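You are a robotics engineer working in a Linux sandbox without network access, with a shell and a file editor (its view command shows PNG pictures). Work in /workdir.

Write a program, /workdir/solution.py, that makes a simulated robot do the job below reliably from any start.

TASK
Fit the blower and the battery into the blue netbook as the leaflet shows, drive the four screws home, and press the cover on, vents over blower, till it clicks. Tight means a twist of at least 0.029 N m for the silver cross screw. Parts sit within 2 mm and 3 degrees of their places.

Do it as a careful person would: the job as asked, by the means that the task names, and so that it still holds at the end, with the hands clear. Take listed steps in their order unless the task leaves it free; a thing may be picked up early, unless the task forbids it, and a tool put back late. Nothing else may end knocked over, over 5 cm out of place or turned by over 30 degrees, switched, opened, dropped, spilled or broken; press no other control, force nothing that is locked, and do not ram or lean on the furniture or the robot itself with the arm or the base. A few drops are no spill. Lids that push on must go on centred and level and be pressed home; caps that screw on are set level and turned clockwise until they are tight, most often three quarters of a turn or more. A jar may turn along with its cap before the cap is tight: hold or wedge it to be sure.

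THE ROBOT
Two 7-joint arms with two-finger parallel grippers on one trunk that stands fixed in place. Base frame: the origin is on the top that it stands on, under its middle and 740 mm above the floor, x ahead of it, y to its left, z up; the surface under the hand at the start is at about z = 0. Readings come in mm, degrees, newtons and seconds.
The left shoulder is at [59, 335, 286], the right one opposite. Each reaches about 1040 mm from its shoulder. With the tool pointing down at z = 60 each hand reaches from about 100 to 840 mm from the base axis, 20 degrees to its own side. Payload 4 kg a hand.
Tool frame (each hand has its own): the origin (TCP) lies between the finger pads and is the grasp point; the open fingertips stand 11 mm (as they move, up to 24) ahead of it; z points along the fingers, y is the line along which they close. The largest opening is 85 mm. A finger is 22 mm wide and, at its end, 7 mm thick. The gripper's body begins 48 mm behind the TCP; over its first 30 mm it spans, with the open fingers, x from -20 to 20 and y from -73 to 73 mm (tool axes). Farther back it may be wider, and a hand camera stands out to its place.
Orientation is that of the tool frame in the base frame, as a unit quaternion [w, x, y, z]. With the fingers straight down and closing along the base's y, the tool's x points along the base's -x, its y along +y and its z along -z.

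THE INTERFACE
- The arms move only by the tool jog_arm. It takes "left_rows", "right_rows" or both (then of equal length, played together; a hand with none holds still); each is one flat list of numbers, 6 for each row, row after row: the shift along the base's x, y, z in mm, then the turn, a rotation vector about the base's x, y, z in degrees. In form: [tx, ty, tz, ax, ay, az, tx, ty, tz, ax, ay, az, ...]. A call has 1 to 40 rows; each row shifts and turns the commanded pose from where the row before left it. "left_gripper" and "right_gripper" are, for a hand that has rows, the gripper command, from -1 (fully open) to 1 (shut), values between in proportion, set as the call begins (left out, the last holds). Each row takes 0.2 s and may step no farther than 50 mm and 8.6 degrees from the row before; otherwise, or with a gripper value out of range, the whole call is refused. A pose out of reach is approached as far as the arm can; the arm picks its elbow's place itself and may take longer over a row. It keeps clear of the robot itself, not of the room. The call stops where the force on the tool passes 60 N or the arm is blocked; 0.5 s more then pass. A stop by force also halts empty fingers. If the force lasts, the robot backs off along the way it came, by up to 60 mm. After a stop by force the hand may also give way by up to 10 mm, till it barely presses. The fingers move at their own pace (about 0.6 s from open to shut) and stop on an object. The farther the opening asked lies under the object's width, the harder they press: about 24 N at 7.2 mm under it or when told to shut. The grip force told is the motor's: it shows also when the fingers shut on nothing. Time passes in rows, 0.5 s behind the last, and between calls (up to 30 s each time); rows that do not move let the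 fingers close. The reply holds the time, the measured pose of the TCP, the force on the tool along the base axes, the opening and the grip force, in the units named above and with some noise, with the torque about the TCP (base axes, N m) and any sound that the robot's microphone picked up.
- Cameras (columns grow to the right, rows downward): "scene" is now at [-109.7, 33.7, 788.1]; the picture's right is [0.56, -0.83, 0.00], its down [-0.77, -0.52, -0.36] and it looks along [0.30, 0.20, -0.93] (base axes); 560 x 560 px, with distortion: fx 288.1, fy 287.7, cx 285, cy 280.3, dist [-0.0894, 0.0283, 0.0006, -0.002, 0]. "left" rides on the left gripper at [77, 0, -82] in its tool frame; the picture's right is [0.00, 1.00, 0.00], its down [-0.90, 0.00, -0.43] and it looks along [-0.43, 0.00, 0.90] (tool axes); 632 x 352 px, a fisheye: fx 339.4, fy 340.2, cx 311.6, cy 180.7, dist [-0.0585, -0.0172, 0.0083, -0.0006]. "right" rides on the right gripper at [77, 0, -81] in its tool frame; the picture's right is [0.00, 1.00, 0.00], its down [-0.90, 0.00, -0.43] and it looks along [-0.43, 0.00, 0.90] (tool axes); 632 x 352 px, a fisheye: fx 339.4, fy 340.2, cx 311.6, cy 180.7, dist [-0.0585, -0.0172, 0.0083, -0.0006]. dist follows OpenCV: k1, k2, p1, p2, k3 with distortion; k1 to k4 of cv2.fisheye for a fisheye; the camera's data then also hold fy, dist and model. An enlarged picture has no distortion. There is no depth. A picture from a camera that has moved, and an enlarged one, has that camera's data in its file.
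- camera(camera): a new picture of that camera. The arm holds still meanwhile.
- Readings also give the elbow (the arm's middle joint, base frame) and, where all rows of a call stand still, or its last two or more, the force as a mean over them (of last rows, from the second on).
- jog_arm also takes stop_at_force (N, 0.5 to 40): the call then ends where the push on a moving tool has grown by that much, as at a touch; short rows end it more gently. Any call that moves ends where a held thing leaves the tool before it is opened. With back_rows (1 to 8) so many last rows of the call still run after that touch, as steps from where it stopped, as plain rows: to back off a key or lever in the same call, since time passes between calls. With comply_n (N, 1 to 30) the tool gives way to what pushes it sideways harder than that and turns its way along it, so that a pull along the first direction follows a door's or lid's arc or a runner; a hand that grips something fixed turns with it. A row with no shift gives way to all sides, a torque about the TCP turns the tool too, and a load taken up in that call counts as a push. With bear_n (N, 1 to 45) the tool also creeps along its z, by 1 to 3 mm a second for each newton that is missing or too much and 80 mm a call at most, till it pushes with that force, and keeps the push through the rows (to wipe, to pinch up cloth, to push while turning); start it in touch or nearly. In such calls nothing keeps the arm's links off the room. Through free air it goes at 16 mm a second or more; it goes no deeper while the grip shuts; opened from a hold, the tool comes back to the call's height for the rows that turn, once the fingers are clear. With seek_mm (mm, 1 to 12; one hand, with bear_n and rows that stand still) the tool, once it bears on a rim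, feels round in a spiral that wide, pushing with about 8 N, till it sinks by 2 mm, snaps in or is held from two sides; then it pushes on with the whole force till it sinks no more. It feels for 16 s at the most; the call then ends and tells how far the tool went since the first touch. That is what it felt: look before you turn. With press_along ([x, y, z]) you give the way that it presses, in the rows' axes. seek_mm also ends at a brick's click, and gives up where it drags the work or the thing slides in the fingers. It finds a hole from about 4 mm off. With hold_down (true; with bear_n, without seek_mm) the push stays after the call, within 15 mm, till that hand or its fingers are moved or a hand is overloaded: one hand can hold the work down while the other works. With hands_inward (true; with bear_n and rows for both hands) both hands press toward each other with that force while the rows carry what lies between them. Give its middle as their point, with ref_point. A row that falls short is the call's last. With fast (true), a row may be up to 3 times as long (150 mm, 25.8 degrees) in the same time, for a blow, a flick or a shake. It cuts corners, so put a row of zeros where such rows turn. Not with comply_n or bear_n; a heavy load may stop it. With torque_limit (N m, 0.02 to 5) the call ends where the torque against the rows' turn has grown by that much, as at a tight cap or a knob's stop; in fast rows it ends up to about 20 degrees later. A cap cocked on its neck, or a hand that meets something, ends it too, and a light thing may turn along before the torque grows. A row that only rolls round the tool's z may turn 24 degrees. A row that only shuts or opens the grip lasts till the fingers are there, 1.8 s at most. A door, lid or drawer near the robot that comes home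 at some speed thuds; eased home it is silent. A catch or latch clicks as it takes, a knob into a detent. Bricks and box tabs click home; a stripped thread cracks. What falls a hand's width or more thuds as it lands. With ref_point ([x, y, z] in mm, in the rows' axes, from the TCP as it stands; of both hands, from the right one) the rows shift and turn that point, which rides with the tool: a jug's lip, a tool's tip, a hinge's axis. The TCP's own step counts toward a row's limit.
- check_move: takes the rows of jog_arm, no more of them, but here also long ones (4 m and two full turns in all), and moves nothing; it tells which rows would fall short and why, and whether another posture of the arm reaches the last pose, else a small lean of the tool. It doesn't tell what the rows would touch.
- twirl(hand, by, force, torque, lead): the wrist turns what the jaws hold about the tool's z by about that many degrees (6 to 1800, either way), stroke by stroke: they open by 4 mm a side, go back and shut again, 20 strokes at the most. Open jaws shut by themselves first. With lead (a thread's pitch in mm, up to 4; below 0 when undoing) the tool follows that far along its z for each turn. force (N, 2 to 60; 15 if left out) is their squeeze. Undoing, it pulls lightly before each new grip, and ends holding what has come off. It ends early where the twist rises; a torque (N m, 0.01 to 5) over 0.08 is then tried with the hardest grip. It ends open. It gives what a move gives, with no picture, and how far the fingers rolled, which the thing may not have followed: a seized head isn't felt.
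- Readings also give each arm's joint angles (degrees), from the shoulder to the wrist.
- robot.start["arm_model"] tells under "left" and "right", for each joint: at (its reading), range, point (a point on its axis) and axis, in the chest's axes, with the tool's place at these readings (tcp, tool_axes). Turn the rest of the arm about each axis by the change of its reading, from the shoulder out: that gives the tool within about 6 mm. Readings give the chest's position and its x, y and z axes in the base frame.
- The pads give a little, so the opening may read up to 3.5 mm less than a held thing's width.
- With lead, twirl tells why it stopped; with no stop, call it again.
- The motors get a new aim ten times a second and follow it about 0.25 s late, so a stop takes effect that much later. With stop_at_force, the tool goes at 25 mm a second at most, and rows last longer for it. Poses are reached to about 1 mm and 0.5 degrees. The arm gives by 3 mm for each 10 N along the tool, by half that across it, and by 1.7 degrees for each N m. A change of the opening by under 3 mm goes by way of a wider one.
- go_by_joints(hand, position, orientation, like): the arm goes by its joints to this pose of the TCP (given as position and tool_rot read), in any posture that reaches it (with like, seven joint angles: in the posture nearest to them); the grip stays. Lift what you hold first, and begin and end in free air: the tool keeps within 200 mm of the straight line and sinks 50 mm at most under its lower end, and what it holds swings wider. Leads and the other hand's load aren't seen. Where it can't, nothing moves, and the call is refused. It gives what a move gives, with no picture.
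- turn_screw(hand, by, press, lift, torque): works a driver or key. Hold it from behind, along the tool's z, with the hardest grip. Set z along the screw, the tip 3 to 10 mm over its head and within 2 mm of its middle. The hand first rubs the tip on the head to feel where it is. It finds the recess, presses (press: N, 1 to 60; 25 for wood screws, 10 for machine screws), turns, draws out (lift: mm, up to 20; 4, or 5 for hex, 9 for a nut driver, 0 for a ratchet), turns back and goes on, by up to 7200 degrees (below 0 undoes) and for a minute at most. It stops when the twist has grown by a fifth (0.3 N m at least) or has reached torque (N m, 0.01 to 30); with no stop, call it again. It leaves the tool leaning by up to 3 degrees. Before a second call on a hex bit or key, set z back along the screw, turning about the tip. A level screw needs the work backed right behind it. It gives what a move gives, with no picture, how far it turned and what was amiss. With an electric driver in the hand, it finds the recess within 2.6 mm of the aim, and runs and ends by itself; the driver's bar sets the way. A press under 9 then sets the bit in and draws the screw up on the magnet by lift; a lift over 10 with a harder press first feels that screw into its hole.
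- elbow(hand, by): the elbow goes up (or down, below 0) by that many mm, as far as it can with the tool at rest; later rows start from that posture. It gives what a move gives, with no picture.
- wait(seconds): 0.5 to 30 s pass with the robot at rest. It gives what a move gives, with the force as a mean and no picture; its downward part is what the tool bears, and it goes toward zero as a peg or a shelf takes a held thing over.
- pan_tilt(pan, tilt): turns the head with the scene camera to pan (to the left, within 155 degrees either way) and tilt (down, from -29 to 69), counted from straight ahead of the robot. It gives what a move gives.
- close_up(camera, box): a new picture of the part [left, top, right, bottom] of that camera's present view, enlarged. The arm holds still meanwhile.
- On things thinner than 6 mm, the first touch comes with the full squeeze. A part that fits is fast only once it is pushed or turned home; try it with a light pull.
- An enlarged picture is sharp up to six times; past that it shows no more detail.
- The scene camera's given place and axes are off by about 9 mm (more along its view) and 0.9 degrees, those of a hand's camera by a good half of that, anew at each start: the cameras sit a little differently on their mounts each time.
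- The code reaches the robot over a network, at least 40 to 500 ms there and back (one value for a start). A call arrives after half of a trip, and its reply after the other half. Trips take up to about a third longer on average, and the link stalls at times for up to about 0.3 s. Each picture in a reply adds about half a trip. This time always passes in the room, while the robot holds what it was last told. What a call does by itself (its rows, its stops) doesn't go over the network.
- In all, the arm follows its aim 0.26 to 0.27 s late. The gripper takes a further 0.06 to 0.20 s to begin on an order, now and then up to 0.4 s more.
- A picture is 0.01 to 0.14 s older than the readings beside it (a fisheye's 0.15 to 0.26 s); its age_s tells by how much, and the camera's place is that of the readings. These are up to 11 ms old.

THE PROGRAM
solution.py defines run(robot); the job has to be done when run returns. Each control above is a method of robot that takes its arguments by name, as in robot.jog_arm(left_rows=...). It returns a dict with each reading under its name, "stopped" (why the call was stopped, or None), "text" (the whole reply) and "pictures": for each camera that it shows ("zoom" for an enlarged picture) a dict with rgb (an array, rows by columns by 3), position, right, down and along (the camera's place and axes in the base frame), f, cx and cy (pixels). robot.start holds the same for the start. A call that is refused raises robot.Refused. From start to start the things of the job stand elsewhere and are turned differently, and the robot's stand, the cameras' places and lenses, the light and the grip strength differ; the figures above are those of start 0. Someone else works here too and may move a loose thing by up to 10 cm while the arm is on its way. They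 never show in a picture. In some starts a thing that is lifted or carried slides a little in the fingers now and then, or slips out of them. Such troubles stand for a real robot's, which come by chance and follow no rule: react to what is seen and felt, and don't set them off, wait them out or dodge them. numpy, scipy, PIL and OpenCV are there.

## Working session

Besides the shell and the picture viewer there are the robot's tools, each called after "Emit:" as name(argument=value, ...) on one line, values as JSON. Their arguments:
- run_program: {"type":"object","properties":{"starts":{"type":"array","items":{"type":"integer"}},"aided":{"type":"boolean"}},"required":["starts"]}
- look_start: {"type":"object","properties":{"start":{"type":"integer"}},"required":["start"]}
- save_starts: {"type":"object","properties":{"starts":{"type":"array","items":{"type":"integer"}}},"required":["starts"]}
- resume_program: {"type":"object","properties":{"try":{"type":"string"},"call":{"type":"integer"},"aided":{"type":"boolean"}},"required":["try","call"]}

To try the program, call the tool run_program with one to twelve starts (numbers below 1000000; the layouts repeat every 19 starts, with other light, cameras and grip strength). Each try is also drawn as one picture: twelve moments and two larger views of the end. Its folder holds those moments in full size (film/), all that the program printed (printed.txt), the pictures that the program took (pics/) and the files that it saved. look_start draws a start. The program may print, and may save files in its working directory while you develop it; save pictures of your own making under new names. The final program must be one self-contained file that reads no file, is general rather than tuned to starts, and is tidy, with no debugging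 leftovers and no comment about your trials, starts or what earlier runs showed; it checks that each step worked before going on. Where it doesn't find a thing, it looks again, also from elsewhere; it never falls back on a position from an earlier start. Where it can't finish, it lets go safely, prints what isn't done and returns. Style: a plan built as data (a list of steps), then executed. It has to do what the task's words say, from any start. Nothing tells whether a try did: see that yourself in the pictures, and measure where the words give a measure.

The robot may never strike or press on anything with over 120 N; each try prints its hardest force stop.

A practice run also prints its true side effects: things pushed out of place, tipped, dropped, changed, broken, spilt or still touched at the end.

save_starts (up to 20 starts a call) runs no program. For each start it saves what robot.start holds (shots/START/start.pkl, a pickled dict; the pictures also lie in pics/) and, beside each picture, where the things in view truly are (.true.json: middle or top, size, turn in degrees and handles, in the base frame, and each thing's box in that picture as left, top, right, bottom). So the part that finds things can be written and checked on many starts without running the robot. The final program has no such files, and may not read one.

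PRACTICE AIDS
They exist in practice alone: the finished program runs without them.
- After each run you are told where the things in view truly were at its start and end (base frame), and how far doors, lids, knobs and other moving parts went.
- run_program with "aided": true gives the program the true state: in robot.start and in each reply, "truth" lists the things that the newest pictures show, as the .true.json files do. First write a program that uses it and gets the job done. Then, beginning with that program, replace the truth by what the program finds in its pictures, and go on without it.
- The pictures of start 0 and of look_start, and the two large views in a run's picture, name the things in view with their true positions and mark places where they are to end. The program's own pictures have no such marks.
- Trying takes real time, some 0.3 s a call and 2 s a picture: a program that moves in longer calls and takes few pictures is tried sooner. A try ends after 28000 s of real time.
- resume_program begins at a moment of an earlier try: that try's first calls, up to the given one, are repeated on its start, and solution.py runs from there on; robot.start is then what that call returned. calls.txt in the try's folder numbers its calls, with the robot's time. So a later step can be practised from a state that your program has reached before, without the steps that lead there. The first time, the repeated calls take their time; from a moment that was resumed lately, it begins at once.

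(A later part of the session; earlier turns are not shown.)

View /workdir/runs/048_start130/film.png

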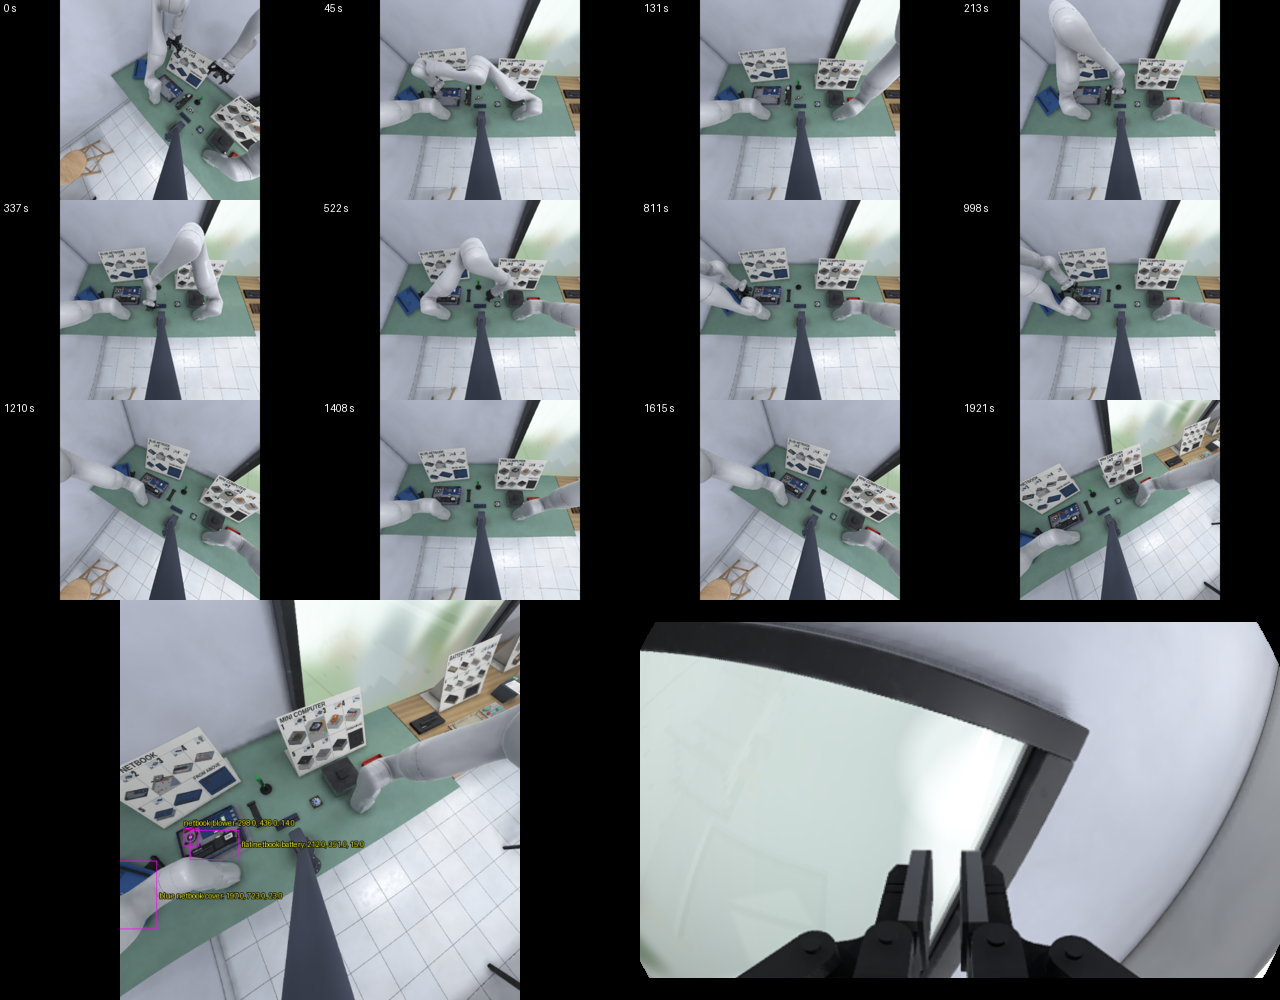

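```bash
cd /workdir/runs; awk -F'[][ ]' '$2>=125 && $2<=760' 048_start131/trace.txt | grep -v "screw_heads\|measure\|jog {'[a-z]*_gripper': [-0]\|specks\|fit_lying" | cut -c1-250 | head -150
```

```text
[130 p38 t255]   search BATTERY [p37] -> Fit([234.5, 250.7, 9.1, -89.8, 0.0] 0.78 0.95)
[130 p38 t255]   sits battery -> True
[130 p38 t255] STEP 4 stand a screw in hole 1 | screws [('ST', 122.6, -10.7, 0.0), ('ST', 145.2, -78.8, 0.0), ('ST', 282.5, -130.5, 0.0), ('ST', 122.8, 215.0, 0.0)] {}
[130 p38 t255]   best_grasp screw 4 -> Grasp(right [-4.9, 1.3, 32.2, 165.0, 10.0] [78.0, 50.0, 0.0, 85.0, -14.0, 45.0, -83.0] 22)
[133 p39 t260]   screws_in p38 [122.8, 215.0, 0.0] 16 -> [[SCREW_STANDS [123.0, 215.3, 0.0, 0.0, 0.0]]]
[133 p39 t260]   best_grasp screw 4 -> Grasp(right [-4.9, 1.3, 32.2, 165.0, 10.0] [78.0, 50.0, 0.0, 85.0, -14.0, 46.0, -83.0] 22)
[139 p40 t274]   lower_fingers SCREW_STANDS [118.0, 216.6, 32.2, -15.0, 170.0] -> True
[140 p40 t275]   jog {'right_gripper': 1.0} [118.3, 216.2, 31.9, -14.8, 169.8] j3,7 [-0.0, -83.0] open 7.0 [0.4, 0.3, 0.3] [0.01, 0.02, -0.01] 
[141 p40 t276]   hold screw 4 [10.3, -0.0, 30.6, -15.0, 169.8] -> None
[142 p40 t277]   take screw 4 -> True
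[145 p40 t286] TROUBLE Trouble('the held thing slipped out of the fingers') at command < _cmded < hop < travel < approach < carry < set_screw
[145 p40 t286] STEP 5 raise the hand clear and empty it | screws [('ST', 122.6, -10.7, 0.0), ('ST', 145.2, -78.8, 0.0), ('ST', 282.5, -130.5, 0.0), ('ST', 123.0, 215.3, 0.0)] {}
[147 p40 t289] STEP 6 look for a missing screw | screws [('ST', 122.6, -10.7, 0.0), ('ST', 145.2, -78.8, 0.0), ('ST', 282.5, -130.5, 0.0)] {}
[151 p41 t296]   screws_in p40 [223.7, 357.5, 18.0] 42 -> [[SCREW_LIES [238.5, 362.7, 10.0, -158.3, 0.0]]]
[151 p41 t296] STEP 7 stand stray screws on the table | screws [('ST', 122.6, -10.7, 0.0), ('ST', 145.2, -78.8, 0.0), ('ST', 282.5, -130.5, 0.0), ('LI', 238.5, 362.7, 10.0)] {}
[154 p42 t300]   screws_in p41 [238.5, 362.7, 10.0] 16 -> [[SCREW_LIES [238.3, 362.7, 10.0, -133.0, 0.0]]]
[154 p42 t300]   best_grasp screw 5 -> None
[154 p42 t300]   best_grasp screw 5 -> None
[154 p42 t300]   best_grasp battery -> Grasp(right [0.0, 0.0, 21.8, 0.0, 0.0] [73.0, 56.0, 0.0, 69.0, -0.0, 55.0, 17.0] 24)
[154 p42 t300]   free_place battery -> [289.7, 35.2, 12.0, 0.1, 0.0]
[154 p42 t300]   best_grasp battery -> Grasp(right [0.0, 0.0, 21.8, 0.0, 0.0] [73.0, 56.0, 0.0, 69.0, -0.0, 55.0, 17.0] 24)
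[157 p43 t304]   search BATTERY [p42] -> Fit([234.4, 250.7, 9.1, -89.9, 0.0] 0.78 0.48)
[157 p43 t304]   best_grasp battery -> Grasp(right [0.0, 0.0, 21.8, 0.0, 0.0] [73.0, 56.0, 0.0, 69.0, -0.0, 55.0, 17.0] 24)
[157 p43 t304]   best_grasp battery -> Grasp(right [0.0, 0.0, 21.8, 0.0, 0.0] [73.0, 56.0, 0.0, 69.0, -0.0, 55.0, 17.0] 24)
[165 p44 t319]   lower_fingers None [234.6, 250.5, 30.9, 90.2, 180.0] -> True
[166 p44 t321]   jog {'right_gripper': 1.0} [234.8, 251.3, 36.9, 90.1, 179.5] j3,7 [-2.0, 16.0] open 52.1 [-0.9, 0.5, 9.9] [-0.19, 0.2, -0.2] 
[167 p44 t322]   hold battery [-1.0, -0.0, 27.8, 179.9, 179.5] -> None
[168 p44 t323]   take battery -> True
[173 p45 t333]   hold battery [-1.0, 0.2, 27.3, 179.9, 179.5] -> None
[175 p45 t339]   feel [289.7, 35.2, 12.0, 0.1, 0.0] 8 -> -0.33
[177 p45 t341]   make_way screw 5 -> None
[177 p45 t341] STEP 8 stand stray screws on the table | screws [('ST', 122.6, -10.7, 0.0), ('ST', 145.2, -78.8, 0.0), ('ST', 282.5, -130.5, 0.0), ('LI', 238.3, 362.7, 10.0)] {}
[182 p46 t348]   screws_in p45 [238.3, 362.7, 10.0] 16 -> [[SCREW_LIES [237.2, 362.7, 10.0, -142.5, 0.0]]]
[182 p46 t348]   best_grasp screw 5 -> None
[182 p46 t348]   best_grasp screw 5 -> None
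[182 p46 t348]   make_way screw 5 -> None
[182 p46 t348] STEP 9 look for a missing screw | screws [('ST', 122.6, -10.7, 0.0), ('ST', 145.2, -78.8, 0.0), ('ST', 282.5, -130.5, 0.0)] {}
[192 p51 t374]   screws_in p50 [158.7, 357.5, 0.0] 42 -> []
[195 p52 t378]   screws_in p51 [223.7, 292.5, 10.0] 42 -> []
[198 p53 t383]   screws_in p52 [223.7, 422.5, 2.0] 42 -> []
[201 p54 t386]   screws_in p53 [288.7, 357.5, 10.0] 42 -> []
[204 p55 t392]   screws_in p54 [158.7, 292.5, 0.0] 42 -> []
[208 p56 t398]   screws_in p55 [158.7, 422.5, 0.0] 42 -> []
[211 p57 t402]   screws_in p56 [288.7, 292.5, 10.0] 42 -> []
[214 p58 t407]   screws_in p57 [288.7, 422.5, 0.0] 42 -> []
[214 p58 t407] STEP 10 fit the battery | screws [('ST', 122.6, -10.7, 0.0), ('ST', 145.2, -78.8, 0.0), ('ST', 282.5, -130.5, 0.0)] {}
[214 p58 t407]   best_grasp battery -> Grasp(right [0.0, 0.0, 21.8, -0.0, 0.0] [58.0, 39.0, 0.0, 109.0, 0.0, 32.0, 122.0] 22)
[218 p59 t415]   search BATTERY [p58] -> Fit([289.9, 35.4, 12.0, 0.1, 0.0] 0.92 0.80)
[218 p59 t415]   best_grasp battery -> Grasp(right [0.0, 0.0, 21.8, -0.0, 0.0] [58.0, 39.0, 0.0, 109.0, 0.0, 32.0, 122.0] 22)
[225 p60 t428]   lower_fingers None [289.8, 35.4, 33.8, -179.9, 180.0] -> True
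[226 p60 t430]   jog {'right_gripper': 1.0} [289.8, 35.2, 33.7, -179.9, 179.7] j3,7 [-0.0, 122.0] open 52.0 [0.5, 0.2, -0.1] [0.05, 0.01, 0.0] 
[227 p60 t431]   hold battery [0.0, 0.2, 21.7, 180.0, 179.7] -> None
[228 p60 t432]   take battery -> True
[230 p60 t438] TROUBLE Trouble('the held thing slipped out of the fingers') at command < _cmded < hop < travel < approach < carry < bring < fit_part
[230 p60 t438] STEP 11 raise the hand clear and empty it | screws [('ST', 122.6, -10.7, 0.0), ('ST', 145.2, -78.8, 0.0), ('ST', 282.5, -130.5, 0.0)] {}
[232 p60 t440] STEP 12 fit the battery | screws [('ST', 122.6, -10.7, 0.0), ('ST', 145.2, -78.8, 0.0), ('ST', 282.5, -130.5, 0.0)] {}
[232 p60 t440]   best_grasp battery -> Grasp(right [0.0, 0.0, 21.8, -0.0, 0.0] [69.0, 50.0, 0.0, 80.0, -0.0, 49.0, 47.0] 23)
[235 p61 t443]   search BATTERY [p60] -> Fit([273.5, 185.6, 17.0, -55.8, 4.7] 0.88 0.80)
[235 p61 t443]   best_grasp battery -> Grasp(right [0.0, 0.0, 21.8, 0.0, 0.0] [69.0, 53.0, 0.0, 75.0, 2.0, 56.0, 54.0] 23)
[241 p62 t455]   lower_fingers None [273.4, 187.3, 38.8, 124.2, 175.6] -> True
[242 p62 t457]   jog {'right_gripper': 1.0} [273.6, 187.5, 38.8, 124.3, 175.9] j3,7 [-2.0, 53.0] open 52.1 [0.1, 0.8, -0.1] [-0.2, -0.06, 0.03] 
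[243 p62 t458]   hold battery [-0.1, -0.3, 21.8, -179.9, 179.7] -> None
[244 p62 t459]   take battery -> True
[249 p63 t466]   hold battery [-0.4, -0.1, 21.7, -179.8, 179.6] -> None
[251 p63 t472]   feel [234.0, 249.7, 10.0, -89.8, 0.0] 10 -> -0.46
[252 p63 t473]   jog {'bear_n': 8, 'press_along': [0, 0, -1]} [234.1, 250.1, 9.4, -90.0, 0.0] j3,7 [0.0, 17.0] open 52.1 [-0.5, -2.4, 6.5] [0.07, -0.26, 0.05] 
[258 p64 t480]   search BATTERY [p63] -> Fit([233.8, 250.0, 9.4, -89.7, 0.0] 0.79 0.95)
[258 p64 t480]   sits battery -> True
[258 p64 t480] STEP 13 stand a screw in hole 1 | screws [('ST', 122.6, -10.7, 0.0), ('ST', 145.2, -78.8, 0.0), ('ST', 282.5, -130.5, 0.0)] {}
[258 p64 t480]   best_grasp screw 1 -> Grasp(right [-3.6, -3.6, 32.2, -135.0, 10.0] [75.0, 36.0, 0.0, 122.0, -9.0, 32.0, -21.0] 22)
[262 p65 t488]   screws_in p64 [122.6, -10.7, 0.0] 16 -> [[SCREW_STANDS [121.4, -10.6, 0.0, 0.0, 0.0]]]
[262 p65 t488]   best_grasp screw 1 -> Grasp(right [0.0, -0.0, 30.6, 45.0, 0.0] [79.0, 33.0, 0.0, 129.0, 0.0, 18.0, 146.0] 22)
[268 p66 t499]   lower_fingers SCREW_STANDS [121.4, -10.6, 30.6, -135.0, 180.0] -> True
[269 p66 t500]   jog {'right_gripper': 1.0} [121.5, -10.7, 30.7, -135.1, 179.9] j3,7 [-5.0, 137.0] open 7.2 [-0.2, 0.0, 1.1] [0.0, 0.0, -0.01] 
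[270 p66 t502]   hold screw 1 [0.0, 0.0, 30.7, -135.1, 179.9] -> None
[271 p66 t503]   take screw 1 -> True
[282 p67 t524]   feel [226.0, 359.6, 18.2, 0.0, 0.0] 6 -> 1.10
[282 p67 t524]   hold screw 1 [0.1, 0.0, 31.8, -135.1, 179.9] -> None
[287 p68 t530]   feel [223.4, 357.0, 15.0, 0.0, 0.0] 5.20 -> 3.60
[290 p68 t534]   feel [224.2, 357.0, 15.0, 0.0, 0.0] 5.60 -> 3.70
[294 p68 t539]   feel [223.8, 357.7, 15.0, 0.0, 0.0] 5.70 -> 3.80
[297 p68 t545]   feel [223.0, 357.7, 15.0, 0.0, 0.0] 5.80 -> -3.20
[305 p70 t554]   search NETBOOK [p69] -> Fit([283.2, 249.4, 0.0, -89.8, 0.0] 0.92 0.92)
[308 p71 t558] TROUBLE Trouble("the screw doesn't stand in its hole") at check_hole < set_screw
[308 p71 t558] STEP 14 raise the hand clear and empty it | screws [('ST', 145.2, -78.8, 0.0), ('ST', 282.5, -130.5, 0.0)] {}
[310 p71 t561] STEP 15 look for a missing screw | screws [('ST', 145.2, -78.8, 0.0), ('ST', 282.5, -130.5, 0.0)] {}
[313 p72 t564]   screws_in p71 [222.9, 356.4, 18.0] 42 -> [[SCREW_STANDS [214.6, 364.5, 10.0, 0.0, 0.0]]]
[322 p77 t589]   screws_in p76 [157.9, 356.4, 0.0] 42 -> []
[325 p78 t592]   screws_in p77 [222.9, 291.4, 18.4] 42 -> []
[328 p79 t597]   screws_in p78 [222.9, 421.4, 2.0] 42 -> []
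[331 p80 t601]   screws_in p79 [287.9, 356.4, 10.0] 42 -> []
[334 p81 t606]   screws_in p80 [157.9, 291.4, 0.0] 42 -> []
[337 p82 t611]   screws_in p81 [157.9, 421.4, 0.0] 42 -> []
[340 p83 t615]   screws_in p82 [287.9, 291.4, 10.0] 42 -> []
[343 p84 t620]   screws_in p83 [287.9, 421.4, 0.0] 42 -> []
[343 p84 t620] STEP 16 stand stray screws on the table | screws [('ST', 145.2, -78.8, 0.0), ('ST', 282.5, -130.5, 0.0), ('ST', 214.6, 364.5, 10.0)] {}
[346 p85 t625]   screws_in p84 [214.6, 364.5, 10.0] 16 -> [[SCREW_STANDS [214.6, 364.8, 18.0, 0.0, 0.0]]]
[349 p86 t628]   screws_in p85 [214.6, 364.8, 18.0] 16 -> [[SCREW_STANDS [213.4, 366.0, 18.0, 0.0, 0.0]]]
[349 p86 t628]   best_grasp screw 6 -> Grasp(right [0.0, 0.0, 30.6, -60.0, 0.0] [78.0, 73.0, 0.0, 26.0, -0.0, 81.0, 42.0] 34)
[349 p86 t628]   best_grasp screw 6 -> Grasp(right [-0.1, 0.5, 32.9, -75.0, 20.0] [70.0, 75.0, 0.0, 28.0, -13.0, 61.0, 40.0] 21)
[349 p86 t628]   best_grasp screw 6 -> Grasp(right [0.1, 0.5, 32.9, -105.0, 20.0] [68.0, 78.0, 0.0, 21.0, -3.0, 61.0, 8.0] 22)
[349 p86 t628]   best_grasp screw 6 -> Grasp(right [0.0, -4.1, 32.8, -90.0, 30.0] [69.0, 79.0, 0.0, 24.0, -14.0, 50.0, 27.0] 17)
[349 p86 t628]   best_grasp screw 6 -> Grasp(left [-5.1, 0.0, 32.2, 0.0, 10.0] [-24.0, 40.0, 0.0, 111.0, 6.0, 39.0, -162.0] 16)
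[349 p86 t628]   best_grasp screw 6 -> Grasp(right [-0.4, 0.4, 32.9, -45.0, 20.0] [70.0, 64.0, 0.0, 51.0, -21.0, 58.0, 75.0] 20)
[349 p86 t628]   best_grasp screw 6 -> Grasp(right [-0.4, 0.4, 32.9, -45.0, 20.0] [70.0, 64.0, 0.0, 51.0, -21.0, 58.0, 75.0] 20)
[352 p87 t633]   screws_in p86 [213.4, 366.0, 18.0] 16 -> [[SCREW_STANDS [214.8, 364.5, 10.0, 0.0, 0.0]]]
[355 p88 t637]   screws_in p87 [214.8, 364.5, 10.0] 16 -> [[SCREW_STANDS [214.5, 364.6, 10.0, 0.0, 0.0]]]
[355 p88 t637]   best_grasp screw 6 -> Grasp(right [0.0, 0.5, 32.9, -90.0, 20.0] [75.0, 57.0, 0.0, 68.0, -9.0, 36.0, 21.0] 15)
[363 p89 t649]   lower_fingers SCREW_STANDS [214.5, 365.1, 42.9, 90.0, 160.0] -> True
[364 p89 t650]   jog {'right_gripper': 1.0} [215.2, 365.4, 45.0, 90.2, 159.6] j3,7 [-1.0, 21.0] open 7.1 [-0.3, -0.3, 3.3] [0.01, -0.06, -0.01] 
[365 p89 t652]   hold screw 6 [-12.9, -0.0, 32.5, 90.2, 159.6] -> None
[366 p89 t653]   take screw 6 -> True
[373 p89 t667]   feel [280.0, 440.0, 0.0, 0.0, 0.0] 8 -> -0.30
[375 p89 t669] STEP 17 stand a screw in hole 1 | screws [('ST', 145.2, -78.8, 0.0), ('ST', 282.5, -130.5, 0.0), ('ST', 280.7, 440.0, 0.0)] {}
[375 p89 t669]   best_grasp screw 6 -> Grasp(right [0.0, 0.5, 32.9, -90.0, 20.0] [70.0, 75.0, 0.0, 28.0, -13.0, 61.0, 40.0] 22)
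[378 p90 t672]   screws_in p89 [280.7, 440.0, 0.0] 16 -> [[SCREW_STANDS [279.8, 439.3, 0.0, 0.0, 0.0]]]
[378 p90 t672]   best_grasp screw 6 -> Grasp(right [-0.1, 0.5, 32.9, -75.0, 20.0] [70.0, 75.0, 0.0, 29.0, -13.0, 61.0, 40.0] 21)
[384 p91 t681]   lower_fingers SCREW_STANDS [279.7, 439.7, 32.9, 105.0, 160.0] -> True
[385 p91 t682]   jog {'right_gripper': 1.0} [279.5, 439.6, 33.1, 105.2, 160.2] j3,7 [-3.0, 39.0] open 7.3 [1.0, 0.0, -0.1] [0.02, 0.03, -0.01] 
[386 p91 t684]   hold screw 6 [-11.6, 0.0, 31.0, 104.3, 160.2] -> None
[387 p91 t685]   take screw 6 -> True
[396 p92 t698]   feel [227.0, 357.7, 18.2, 0.0, 0.0] 6 -> 0.40
[396 p92 t698]   hold screw 6 [-11.7, -0.0, 31.4, 104.3, 160.2] -> None
[401 p93 t704]   feel [223.4, 356.8, 15.0, 0.0, 0.0] 5.20 -> -0.50
[406 p94 t709] STEP 18 stand a screw in hole 2 | screws [('ST', 145.2, -78.8, 0.0), ('ST', 282.5, -130.5, 0.0)] {0: 27.0}
[406 p94 t709]   best_grasp screw 2 -> Grasp(right [0.0, 0.0, 30.6, 0.0, 0.0] [71.0, 30.0, 0.0, 140.0, 0.0, 10.0, 109.0] 30)
[410 p95 t717]   screws_in p94 [145.2, -78.8, 0.0] 16 -> [[SCREW_STANDS [144.2, -78.1, 0.0, 0.0, 0.0]]]
[410 p95 t717]   best_grasp screw 2 -> Grasp(right [0.0, 0.0, 30.6, 0.0, 0.0] [72.0, 30.0, 0.0, 140.0, 0.0, 10.0, 108.0] 30)
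[416 p96 t726]   lower_fingers SCREW_STANDS [144.2, -78.1, 30.6, 180.0, 180.0] -> True
[417 p96 t728]   jog {'right_gripper': 1.0} [144.3, -78.1, 30.8, 180.0, 180.0] j3,7 [-0.0, 108.0] open 7.2 [0.7, -0.7, -0.3] [0.0, 0.03, 0.01] 
[418 p96 t729]   hold screw 2 [0.1, 0.0, 30.8, 180.0, 180.0] -> None
[419 p96 t730]   take screw 2 -> True
[428 p97 t746]   feel [265.9, 313.4, 18.2, 0.0, 0.0] 6 -> 0.10
[428 p97 t746]   hold screw 2 [0.1, -0.0, 30.9, -180.0, 180.0] -> None
[431 p98 t748]   hold screw 2 [-0.7, -0.2, 30.9, -180.0, 180.0] -> None
[435 p98 t754]   feel [265.9, 309.7, 15.0, 0.0, 0.0] 5.20 -> 3.20
[438 p98 t759]   feel [266.7, 309.7, 15.0, 0.0, 0.0] 5.20 -> -0.70
[443 p99 t764] STEP 19 stand a screw in hole 3 | screws [('ST', 282.5, -130.5, 0.0)] {0: 27.0, 1: 27.0}
[443 p99 t764]   best_grasp screw 3 -> Grasp(right [0.0, 0.0, 30.6, 0.0, 0.0] [42.0, 32.0, 0.0, 134.0, 0.0, 14.0, 138.0] 31)
[449 p100 t776]   screws_in p99 [282.5, -130.5, 0.0] 16 -> [[SCREW_STANDS [282.8, -130.7, 0.0, 0.0, 0.0]]]
[449 p100 t776]   best_grasp screw 3 -> Grasp(right [0.0, 0.0, 30.6, 0.0, 0.0] [42.0, 32.0, 0.0, 134.0, 0.0, 15.0, 138.0] 31)
[457 p101 t788]   lower_fingers SCREW_STANDS [282.8, -130.7, 30.6, 180.0, 180.0] -> True
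[458 p101 t789]   jog {'right_gripper': 1.0} [282.8, -130.6, 30.2, 180.0, 179.9] j3,7 [-1.0, 137.0] open 7.4 [0.0, -0.4, -0.4] [-0.01, 0.0, 0.0] 
[459 p101 t791]   hold screw 3 [-0.1, -0.0, 30.2, 180.0, 179.9] -> None
[460 p101 t792]   take screw 3 -> True
[470 p102 t808]   feel [266.2, 194.2, 18.2, 0.0, 0.0] 6 -> 0.30
[470 p102 t808]   hold screw 3 [-0.1, 0.0, 30.5, 180.0, 179.9] -> None
[473 p103 t811]   hold screw 3 [-0.5, 0.0, 30.5, 180.0, 179.9] -> None
[475 p103 t814]   feel [266.2, 190.5, 15.0, 0.0, 0.0] 5.20 -> 2.90
[478 p103 t819]   feel [267.0, 190.5, 15.0, 0.0, 0.0] 4.90 -> -0.80
```

```bash
cd /workdir/runs; awk -F'[][ ]' '$2>=478 && $2<=1560' 048_start131/trace.txt | grep -v "screw_heads\|measure\|jog {'[a-z]*_gripper': [-0]\|specks\|fit_lying\|best_grasp.*Grasp\|42 -> \[\]\| hold " | sed 's/| screws/|/; s/j3,7 [^o]*open/open/' | cut -c1-190 | head -170
```

```text
[478 p103 t819]   feel [267.0, 190.5, 15.0, 0.0, 0.0] 4.90 -> -0.80
[483 p104 t824] STEP 20 find the screws | [] {0: 27.0, 1: 27.0, 2: 27.0}
[483 p104 t824] STEP 21 look for a missing screw | [] {0: 27.0, 1: 27.0, 2: 27.0}
[538 p136 t894] STEP 22 stand a screw in hole 4 | [('ST', 332.0, -396.5, 0.0)] {0: 27.0, 1: 27.0, 2: 27.0}
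[538 p136 t894]   best_grasp screw 8 -> None
[542 p137 t903]   screws_in p136 [332.0, -396.5, 0.0] 16 -> []
[545 p138 t906]   screws_in p137 [332.0, -396.5, 0.0] 16 -> []
[549 p139 t914]   screws_in p138 [332.0, -396.5, 0.0] 16 -> []
[549 p139 t914] TROUBLE Trouble('a screw is not where it was') at locate_screw < sight < pick < set_screw
[549 p139 t914] STEP 23 raise the hand clear and empty it | [] {0: 27.0, 1: 27.0, 2: 27.0}
[551 p139 t917] STEP 24 look for a missing screw | [] {0: 27.0, 1: 27.0, 2: 27.0}
[581 p152 t962]   screws_in p151 [189.5, 363.2, 2.0] 42 -> [[SCREW_LIES [235.5, 362.3, 10.0, -130.8, 0.0]]]
[581 p152 t962] STEP 25 stand stray screws on the table | [('LI', 235.5, 362.3, 10.0)] {0: 27.0, 1: 27.0, 2: 27.0}
[584 p153 t966]   screws_in p152 [235.5, 362.3, 10.0] 16 -> [[SCREW_LIES [236.4, 362.6, 10.0, -133.9, 0.0]]]
[584 p153 t966]   best_grasp screw 9 -> None
[584 p153 t966]   best_grasp screw 9 -> None
[584 p153 t966]   free_place screw 10 -> [140.0, 120.0, 0.0, 0.0, 0.0]
[587 p154 t971]   screws_in p153 [266.2, 190.5, 15.0] 16 -> [[SCREW_STANDS [265.6, 190.3, 15.0, 0.0, 0.0]]]
[593 p155 t980]   lower_fingers SCREW_STANDS [265.6, 190.3, 45.6, 150.0, 180.0] -> True
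[594 p155 t981]   jog {'right_gripper': 1.0} [265.7, 190.5, 45.6, 149.9, 179.9] open 7.3 [-1.0, 0.4, 0.2] [-0.02, 0.04, -0.02] 
[597 p155 t985]   take screw 10 -> False
[600 p156 t988]   screws_in p155 [265.6, 190.3, 15.0] 16 -> [[SCREW_STANDS [265.8, 190.3, 15.0, 0.0, 0.0]]]
[606 p157 t998]   lower_fingers SCREW_STANDS [265.8, 190.3, 45.6, 135.0, 180.0] -> True
[607 p157 t1000]   jog {'right_gripper': 1.0} [266.3, 190.0, 46.1, 135.2, 179.9] open 6.7 [0.3, 0.2, -0.4] [0.04, 0.0, 0.03] 
[610 p157 t1004]   take screw 10 -> False
[613 p158 t1007]   screws_in p157 [265.8, 190.3, 15.0] 16 -> [[SCREW_STANDS [265.9, 190.3, 15.0, 0.0, 0.0]]]
[619 p159 t1016]   lower_fingers SCREW_STANDS [265.9, 190.3, 45.6, 120.0, 180.0] -> True
[620 p159 t1017]   jog {'right_gripper': 1.0} [265.8, 190.4, 45.4, 120.3, 179.8] open 7.4 [1.0, 0.4, 0.0] [-0.03, -0.04, 0.02] 
[623 p159 t1021]   take screw 10 -> False
[626 p160 t1024]   screws_in p159 [265.9, 190.3, 15.0] 16 -> [[SCREW_STANDS [265.5, 190.2, 15.0, 0.0, 0.0]]]
[632 p161 t1033]   lower_fingers SCREW_STANDS [265.5, 190.2, 45.6, 105.0, 180.0] -> True
[633 p161 t1034]   jog {'right_gripper': 1.0} [266.1, 190.2, 45.7, 104.7, 179.7] open 7.3 [1.9, 0.9, 0.5] [0.01, -0.05, -0.04] 
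[636 p161 t1038]   take screw 10 -> False
[639 p162 t1042]   screws_in p161 [265.5, 190.2, 15.0] 16 -> [[SCREW_STANDS [265.3, 190.0, 15.0, 0.0, 0.0]]]
[645 p163 t1051]   lower_fingers SCREW_STANDS [265.3, 190.0, 45.6, 90.0, 180.0] -> True
[646 p163 t1052]   jog {'right_gripper': 1.0} [265.6, 190.0, 45.7, 90.2, 180.0] open 7.2 [0.6, -1.3, 1.5] [-0.01, -0.04, -0.01] 
[649 p163 t1056]   take screw 10 -> False
[649 p163 t1056] TROUBLE Trouble('the screw 10 could not be gripped') at pick < move_aside < make_way < stand_stray
[649 p163 t1056] STEP 26 raise the hand clear and empty it | [('LI', 236.4, 362.6, 10.0)] {0: 27.0, 1: 27.0}
[651 p163 t1059] STEP 27 look for a missing screw | [('LI', 236.4, 362.6, 10.0)] {0: 27.0, 1: 27.0}
[654 p164 t1062]   screws_in p163 [254.5, 363.6, 10.0] 42 -> [[SCREW_LIES [236.1, 361.9, 10.0, -132.4, 0.0]]]
[690 p176 t1111]   screws_in p175 [255.7, 168.6, 10.0] 42 -> [[SCREW_LIES [237.6, 185.1, 19.2, 118.3, 0.0]]]
[690 p176 t1111] STEP 28 stand stray screws on the table | [('LI', 236.1, 361.9, 10.0), ('LI', 237.6, 185.1, 19.2)] {0: 27.0, 1: 27.0}
[693 p177 t1115]   screws_in p176 [237.6, 185.1, 19.2] 16 -> [[SCREW_LIES [233.8, 162.2, 19.2, -100.6, 0.0]]]
[696 p178 t1119]   screws_in p177 [233.8, 162.2, 19.2] 16 -> []
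[699 p179 t1123]   screws_in p178 [233.8, 162.2, 19.2] 16 -> [[SCREW_LIES [239.7, 181.7, 19.2, 0.4, 0.0]]]
[699 p179 t1123]   best_grasp screw 11 -> None
[699 p179 t1123]   free_place screw 11 -> [140.0, 120.0, 0.0, 0.4, 0.0]
[702 p180 t1126]   screws_in p179 [239.7, 181.7, 19.2] 16 -> []
[705 p181 t1130]   screws_in p180 [239.7, 181.7, 19.2] 16 -> [[SCREW_LIES [245.1, 185.8, 19.2, 54.1, 0.0]]]
[708 p181 t1140]   jog {'stop_at_force': 4} [247.0, 188.9, 50.9, 54.3, 179.9] open 15.3 [1.2, -0.5, 1.7] [-0.01, -0.01, 0.0] stopped in row 7 (right hand): the force on the tool changed
[710 p181 t1143]   lower_fingers SCREW_LIES [246.9, 188.3, 44.1, 54.1, 180.0] -> True
[711 p181 t1145]   jog {'right_gripper': 1.0} [246.4, 188.4, 50.7, 54.3, 179.9] open 0.0 [0.5, -0.3, 0.9] [0.0, 0.0, -0.01] 
[713 p181 t1147]   take screw 11 -> False
[716 p182 t1150]   screws_in p181 [245.1, 185.8, 19.2] 16 -> [[SCREW_LIES [245.2, 185.8, 19.2, 51.1, 0.0]]]
[720 p182 t1167]   lower_fingers SCREW_LIES [247.1, 188.1, 44.1, -128.9, 180.0] -> True
[721 p182 t1168]   jog {'right_gripper': 1.0} [247.2, 188.4, 50.5, -129.1, 179.9] open 0.0 [0.6, -0.7, 0.1] [0.01, 0.02, -0.02] 
[723 p182 t1170]   take screw 11 -> False
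[726 p183 t1174]   screws_in p182 [245.2, 185.8, 19.2] 16 -> []
[729 p184 t1178]   screws_in p183 [245.2, 185.8, 19.2] 16 -> [[SCREW_LIES [233.1, 162.1, 19.2, -101.0, 0.0]] [SCREW_LIES [244.8, 185.4, 19.2, 51.6, 0.0]]]
[734 p184 t1189]   lower_fingers SCREW_LIES [241.4, 181.1, 44.1, -128.4, 180.0] -> True
[735 p184 t1190]   jog {'right_gripper': 1.0} [240.7, 180.8, 43.6, -128.3, 179.9] open 0.1 [1.4, -0.6, 0.4] [-0.01, 0.01, -0.02] 
[737 p184 t1193]   take screw 11 -> False
[740 p185 t1196]   screws_in p184 [244.8, 185.4, 19.2] 16 -> []
[743 p186 t1200]   screws_in p185 [244.8, 185.4, 19.2] 16 -> []
[746 p187 t1204]   screws_in p186 [244.8, 185.4, 19.2] 16 -> []
[746 p187 t1204] TROUBLE Trouble('a screw is not where it was') at locate_screw < sight < pick < move_aside < pick < stand_stray
[746 p187 t1204] STEP 29 raise the hand clear and empty it | [('LI', 236.1, 361.9, 10.0)] {0: 27.0, 1: 27.0}
[748 p187 t1207] STEP 30 look for a missing screw | [('LI', 236.1, 361.9, 10.0)] {0: 27.0, 1: 27.0}
[834 p213 t1338]   search NETBOOK [p212] -> Fit([281.0, 251.6, 5.4, -90.3, 1.0] 0.83 0.99)
[845 p217 t1362]   search NETBOOK [p213] -> Fit([281.2, 251.7, 5.4, -90.2, 1.0] 0.93 0.88)
[845 p217 t1362]   search NETBOOK [p214] -> Fit([281.1, 248.3, 5.8, -90.5, 0.9] 0.95 0.96)
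[845 p217 t1362]   search NETBOOK [p215] -> Fit([282.9, 248.8, 6.4, -90.4, 1.0] 0.94 0.82)
[845 p217 t1362]   search NETBOOK [p216] -> Fit([281.5, 251.6, 5.5, -90.6, 0.8] 0.95 0.87)
[887 p231 t1427] STEP 31 stand stray screws on the table | [('LI', 236.1, 361.9, 10.0)] {0: 27.0, 1: 27.0}
[894 p232 t1443]   screws_in p231 [236.1, 361.9, 10.0] 16 -> []
[897 p233 t1447]   screws_in p232 [236.1, 361.9, 10.0] 16 -> [[SCREW_LIES [235.9, 361.6, 10.0, -144.5, 0.0]]]
[897 p233 t1447]   best_grasp screw 9 -> None
[897 p233 t1447]   best_grasp screw 9 -> None
[897 p233 t1447]   free_place screw 12 -> [280.0, 440.0, 0.0, 0.0, 0.0]
[900 p234 t1451]   screws_in p233 [265.4, 309.9, 15.0] 16 -> [[SCREW_STANDS [265.0, 310.1, 15.0, 0.0, 0.0]]]
[906 p235 t1466]   lower_fingers SCREW_STANDS [260.6, 312.7, 47.2, -30.0, 170.0] -> True
[907 p235 t1467]   jog {'left_gripper': 1.0} [260.1, 312.6, 47.1, -29.9, 170.1] open 7.3 [0.3, 0.0, 0.0] [0.0, -0.01, 0.01] 
[910 p235 t1471]   take screw 12 -> False
[913 p236 t1480]   screws_in p235 [265.0, 310.1, 15.0] 16 -> [[SCREW_STANDS [265.4, 310.0, 15.0, 0.0, 0.0]]]
[919 p237 t1494]   lower_fingers SCREW_STANDS [260.5, 311.3, 47.2, -15.0, 170.0] -> True
[920 p237 t1495]   jog {'left_gripper': 1.0} [261.4, 310.9, 47.3, -15.4, 169.9] open 6.8 [0.7, -0.4, 0.3] [-0.01, 0.03, -0.03] 
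[923 p237 t1499]   take screw 12 -> False
[926 p238 t1508]   screws_in p237 [265.4, 310.0, 15.0] 16 -> [[SCREW_STANDS [265.2, 310.0, 15.0, 0.0, 0.0]]]
[932 p239 t1522]   lower_fingers SCREW_STANDS [260.1, 310.0, 47.2, -0.0, 170.0] -> True
[933 p239 t1524]   jog {'left_gripper': 1.0} [260.5, 310.2, 46.7, 0.1, 170.1] open 7.3 [1.1, -0.9, 1.0] [-0.04, 0.01, -0.02] 
[936 p239 t1528]   take screw 12 -> False
[939 p240 t1537]   screws_in p239 [265.2, 310.0, 15.0] 16 -> [[SCREW_STANDS [265.7, 310.2, 15.0, 0.0, 0.0]]]
[945 p241 t1550]   lower_fingers SCREW_STANDS [260.8, 308.9, 47.2, 15.0, 170.0] -> True
[946 p241 t1552]   jog {'left_gripper': 1.0} [260.5, 309.0, 47.6, 15.1, 170.1] open 7.2 [-0.1, -0.2, 1.0] [0.0, 0.04, -0.06] 
[949 p241 t1556]   take screw 12 -> False
[952 p242 t1564]   screws_in p241 [265.7, 310.2, 15.0] 16 -> [[SCREW_STANDS [265.7, 310.3, 15.0, 0.0, 0.0]]]
[958 p243 t1578]   lower_fingers SCREW_STANDS [261.3, 307.8, 47.2, 30.0, 170.0] -> True
[959 p243 t1579]   jog {'left_gripper': 1.0} [261.4, 308.0, 46.8, 30.1, 169.8] open 7.2 [-0.2, 1.0, 0.2] [0.0, -0.03, -0.01] 
[962 p243 t1582]   take screw 12 -> False
[962 p243 t1582] TROUBLE Trouble('the screw 12 could not be gripped') at pick < move_aside < make_way < stand_stray
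[962 p243 t1582] STEP 32 raise the hand clear and empty it | [('LI', 235.9, 361.6, 10.0)] {0: 27.0}
[964 p243 t1585] STEP 33 stand stray screws on the table | [('LI', 235.9, 361.6, 10.0)] {0: 27.0}
[967 p244 t1594]   screws_in p243 [235.9, 361.6, 10.0] 16 -> [[SCREW_LIES [236.3, 362.7, 10.0, -143.1, 0.0]]]
[967 p244 t1594]   best_grasp screw 9 -> None
[967 p244 t1594]   best_grasp screw 9 -> None
[967 p244 t1594]   free_place screw 13 -> [280.0, 440.0, 0.0, 0.0, 0.0]
[970 p245 t1598]   screws_in p244 [222.5, 357.0, 15.0] 16 -> [[SCREW_LIES [236.5, 362.8, 10.0, -134.2, 0.0]] [SCREW_STANDS [222.7, 357.3, 15.0, 0.0, 0.0]]]
[976 p246 t1613]   lower_fingers SCREW_STANDS [222.4, 357.0, 47.9, 45.0, 160.0] -> True
[977 p246 t1614]   jog {'left_gripper': 1.0} [222.1, 357.2, 48.2, 45.0, 159.9] open 7.1 [-0.8, 0.7, 0.4] [0.06, 0.07, 0.04] 
[980 p246 t1618]   take screw 13 -> False
[983 p247 t1627]   screws_in p246 [222.7, 357.3, 15.0] 16 -> [[SCREW_LIES [237.0, 363.4, 10.0, -134.2, 0.0]] [SCREW_STANDS [223.2, 357.9, 15.0, 0.0, 0.0]]]
[990 p248 t1644]   lower_fingers SCREW_STANDS [222.8, 357.7, 47.9, 30.0, 160.0] -> True
[991 p248 t1645]   jog {'left_gripper': 1.0} [223.5, 358.0, 47.3, 30.0, 159.9] open 7.4 [1.4, -2.0, 0.2] [0.01, 0.0, 0.01] 
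[994 p248 t1649]   take screw 13 -> False
[997 p249 t1658]   screws_in p248 [223.2, 357.9, 15.0] 16 -> [[SCREW_LIES [236.4, 363.3, 10.0, -145.9, 0.0]] [SCREW_STANDS [222.9, 357.6, 15.0, 0.0, 0.0]]]
[1003 p250 t1673]   lower_fingers SCREW_STANDS [222.4, 357.5, 47.9, 15.0, 160.0] -> True
[1004 p250 t1675]   jog {'left_gripper': 1.0} [222.9, 357.3, 47.6, 15.1, 159.8] open 7.1 [0.4, 1.4, 0.0] [0.0, 0.02, -0.01] 
[1007 p250 t1678]   take screw 13 -> False
[1010 p251 t1688]   screws_in p250 [222.9, 357.6, 15.0] 16 -> [[SCREW_LIES [236.7, 363.0, 10.0, -134.3, 0.0]] [SCREW_STANDS [223.0, 357.4, 15.0, 0.0, 0.0]]]
[1016 p252 t1704]   lower_fingers SCREW_STANDS [222.5, 357.4, 47.9, -0.0, 160.0] -> True
[1017 p252 t1705]   jog {'left_gripper': 1.0} [222.4, 357.4, 48.2, 0.3, 160.2] open 7.0 [0.8, -1.0, 0.1] [-0.03, -0.03, 0.01] 
[1020 p252 t1709]   take screw 13 -> False
[1023 p253 t1719]   screws_in p252 [223.0, 357.4, 15.0] 16 -> [[SCREW_LIES [236.3, 363.5, 10.0, -118.4, 0.0]] [SCREW_STANDS [222.3, 358.0, 15.0, 0.0, 0.0]]]
[1029 p254 t1734]   lower_fingers SCREW_STANDS [221.9, 358.3, 47.9, -30.0, 160.0] -> True
[1030 p254 t1736]   jog {'left_gripper': 1.0} [221.9, 358.6, 48.3, -29.9, 160.3] open 7.0 [-0.5, -0.4, -0.1] [-0.02, 0.03, -0.01] 
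[1033 p254 t1739]   take screw 13 -> False
[1033 p254 t1739] TROUBLE Trouble('the screw 13 could not be gripped') at pick < move_aside < make_way < stand_stray
[1033 p254 t1739] STEP 34 raise the hand clear and empty it | [('LI', 236.3, 362.7, 10.0)] {}
[1035 p254 t1742] STEP 35 stand stray screws on the table | [('LI', 236.3, 362.7, 10.0)] {}
[1038 p255 t1751]   screws_in p254 [236.3, 362.7, 10.0] 16 -> [[SCREW_LIES [236.6, 363.6, 10.0, -126.8, 0.0]]]
[1038 p255 t1751]   best_grasp screw 9 -> None
[1038 p255 t1751]   best_grasp screw 9 -> None
[1038 p255 t1751]   free_place battery -> [289.7, 35.2, 12.0, 0.1, 0.0]
[1045 p256 t1767]   search BATTERY [p255] -> Fit([231.9, 250.9, 9.4, -89.9, 0.0] 0.76 0.69)
[1053 p257 t1782]   lower_fingers None [232.0, 250.9, 31.2, 90.1, 180.0] -> True
[1054 p257 t1784]   jog {'right_gripper': 1.0} [231.5, 252.4, 36.6, 90.0, 179.5] open 51.8 [-0.8, -1.3, 8.2] [0.26, 0.15, 0.04] 
[1056 p257 t1787]   take battery -> True
[1065 p258 t1802]   feel [289.7, 35.2, 12.0, 0.1, 0.0] 8 -> 10.79
[1067 p258 t1805]   make_way screw 9 -> None
[1067 p258 t1805] STEP 36 stand stray screws on the table | [('LI', 236.6, 363.6, 10.0)] {}
[1070 p259 t1810]   screws_in p258 [236.6, 363.6, 10.0] 16 -> []
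[1073 p260 t1814]   screws_in p259 [236.6, 363.6, 10.0] 16 -> []
[1076 p261 t1818]   screws_in p260 [236.6, 363.6, 10.0] 16 -> []
[1076 p261 t1818] TROUBLE Trouble('a screw is not where it was') at locate_screw < stand_stray
[1076 p261 t1818] STEP 37 raise the hand clear and empty it | [] {}
[1078 p261 t1821] STEP 38 look for a missing screw | [] {}
[1113 p274 t1888] STEP 39 fit the battery | [] {}
[1117 p275 t1896]   search BATTERY [p274] -> Fit([290.1, 35.2, 21.0, 0.3, 4.3] 0.78 0.95)
[1125 p276 t1910]   lower_fingers None [290.1, 36.8, 43.1, -179.7, 176.0] -> True
[1126 p276 t1912]   jog {'right_gripper': 1.0} [290.6, 37.2, 43.9, -179.8, 175.8] open 51.8 [0.1, -0.4, 4.9] [-0.17, 0.08, -0.01] 
[1128 p276 t1915]   take battery -> True
[1136 p278 t1928]   search NETBOOK [p277] -> None
[1139 p279 t1932]   search NETBOOK [p278] -> None
[1142 p280 t1938]   search NETBOOK [p279] -> None
[1145 p281 t1942]   search NETBOOK [p280] -> None
[1148 p282 t1947]   search NETBOOK [p281] -> None
[1151 p283 t1952]   search NETBOOK [p282] -> None
[1155 p284 t1961]   search NETBOOK [p283] -> None
[1158 p285 t1965]   search NETBOOK [p284] -> None
[1158 p285 t1965] TROUBLE Trouble('the netbook is not in sight') at locate < bring < fit_part
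[1158 p285 t1965] STEP 40 raise the hand clear and empty it | [] {}
[1158 p285 t1965]   free_place battery -> [289.7, 35.2, 12.0, 0.1, 0.0]
[1158 p285 t1965]    !! REFUSED go_by_joints go_by_joints was refused: it found no way there; nothing moved right from [53.0, 14.0, -1.0, 92.0, -32.0, 64.0, 36.0] to [58.0, 36.0, 0.0, 107.0,
[1166 p286 t1981]   feel [289.7, 35.2, 12.0, 0.1, 0.0] 8 -> 13.00
[1168 p286 t1984] STEP 41 fit the battery | [] {}
[1172 p287 t1989]   search BATTERY [p286] -> None
[1172 p287 t1989]   search BATTERY [p286] -> None
[1172 p287 t1989]   search BATTERY [p286] -> Fit([289.1, 37.0, 20.9, -1.9, 4.2] 0.76 0.95)
[1172 p287 t1989]   free_place screw 14 -> [400.0, -40.0, 0.0, 0.0, 0.0]
```

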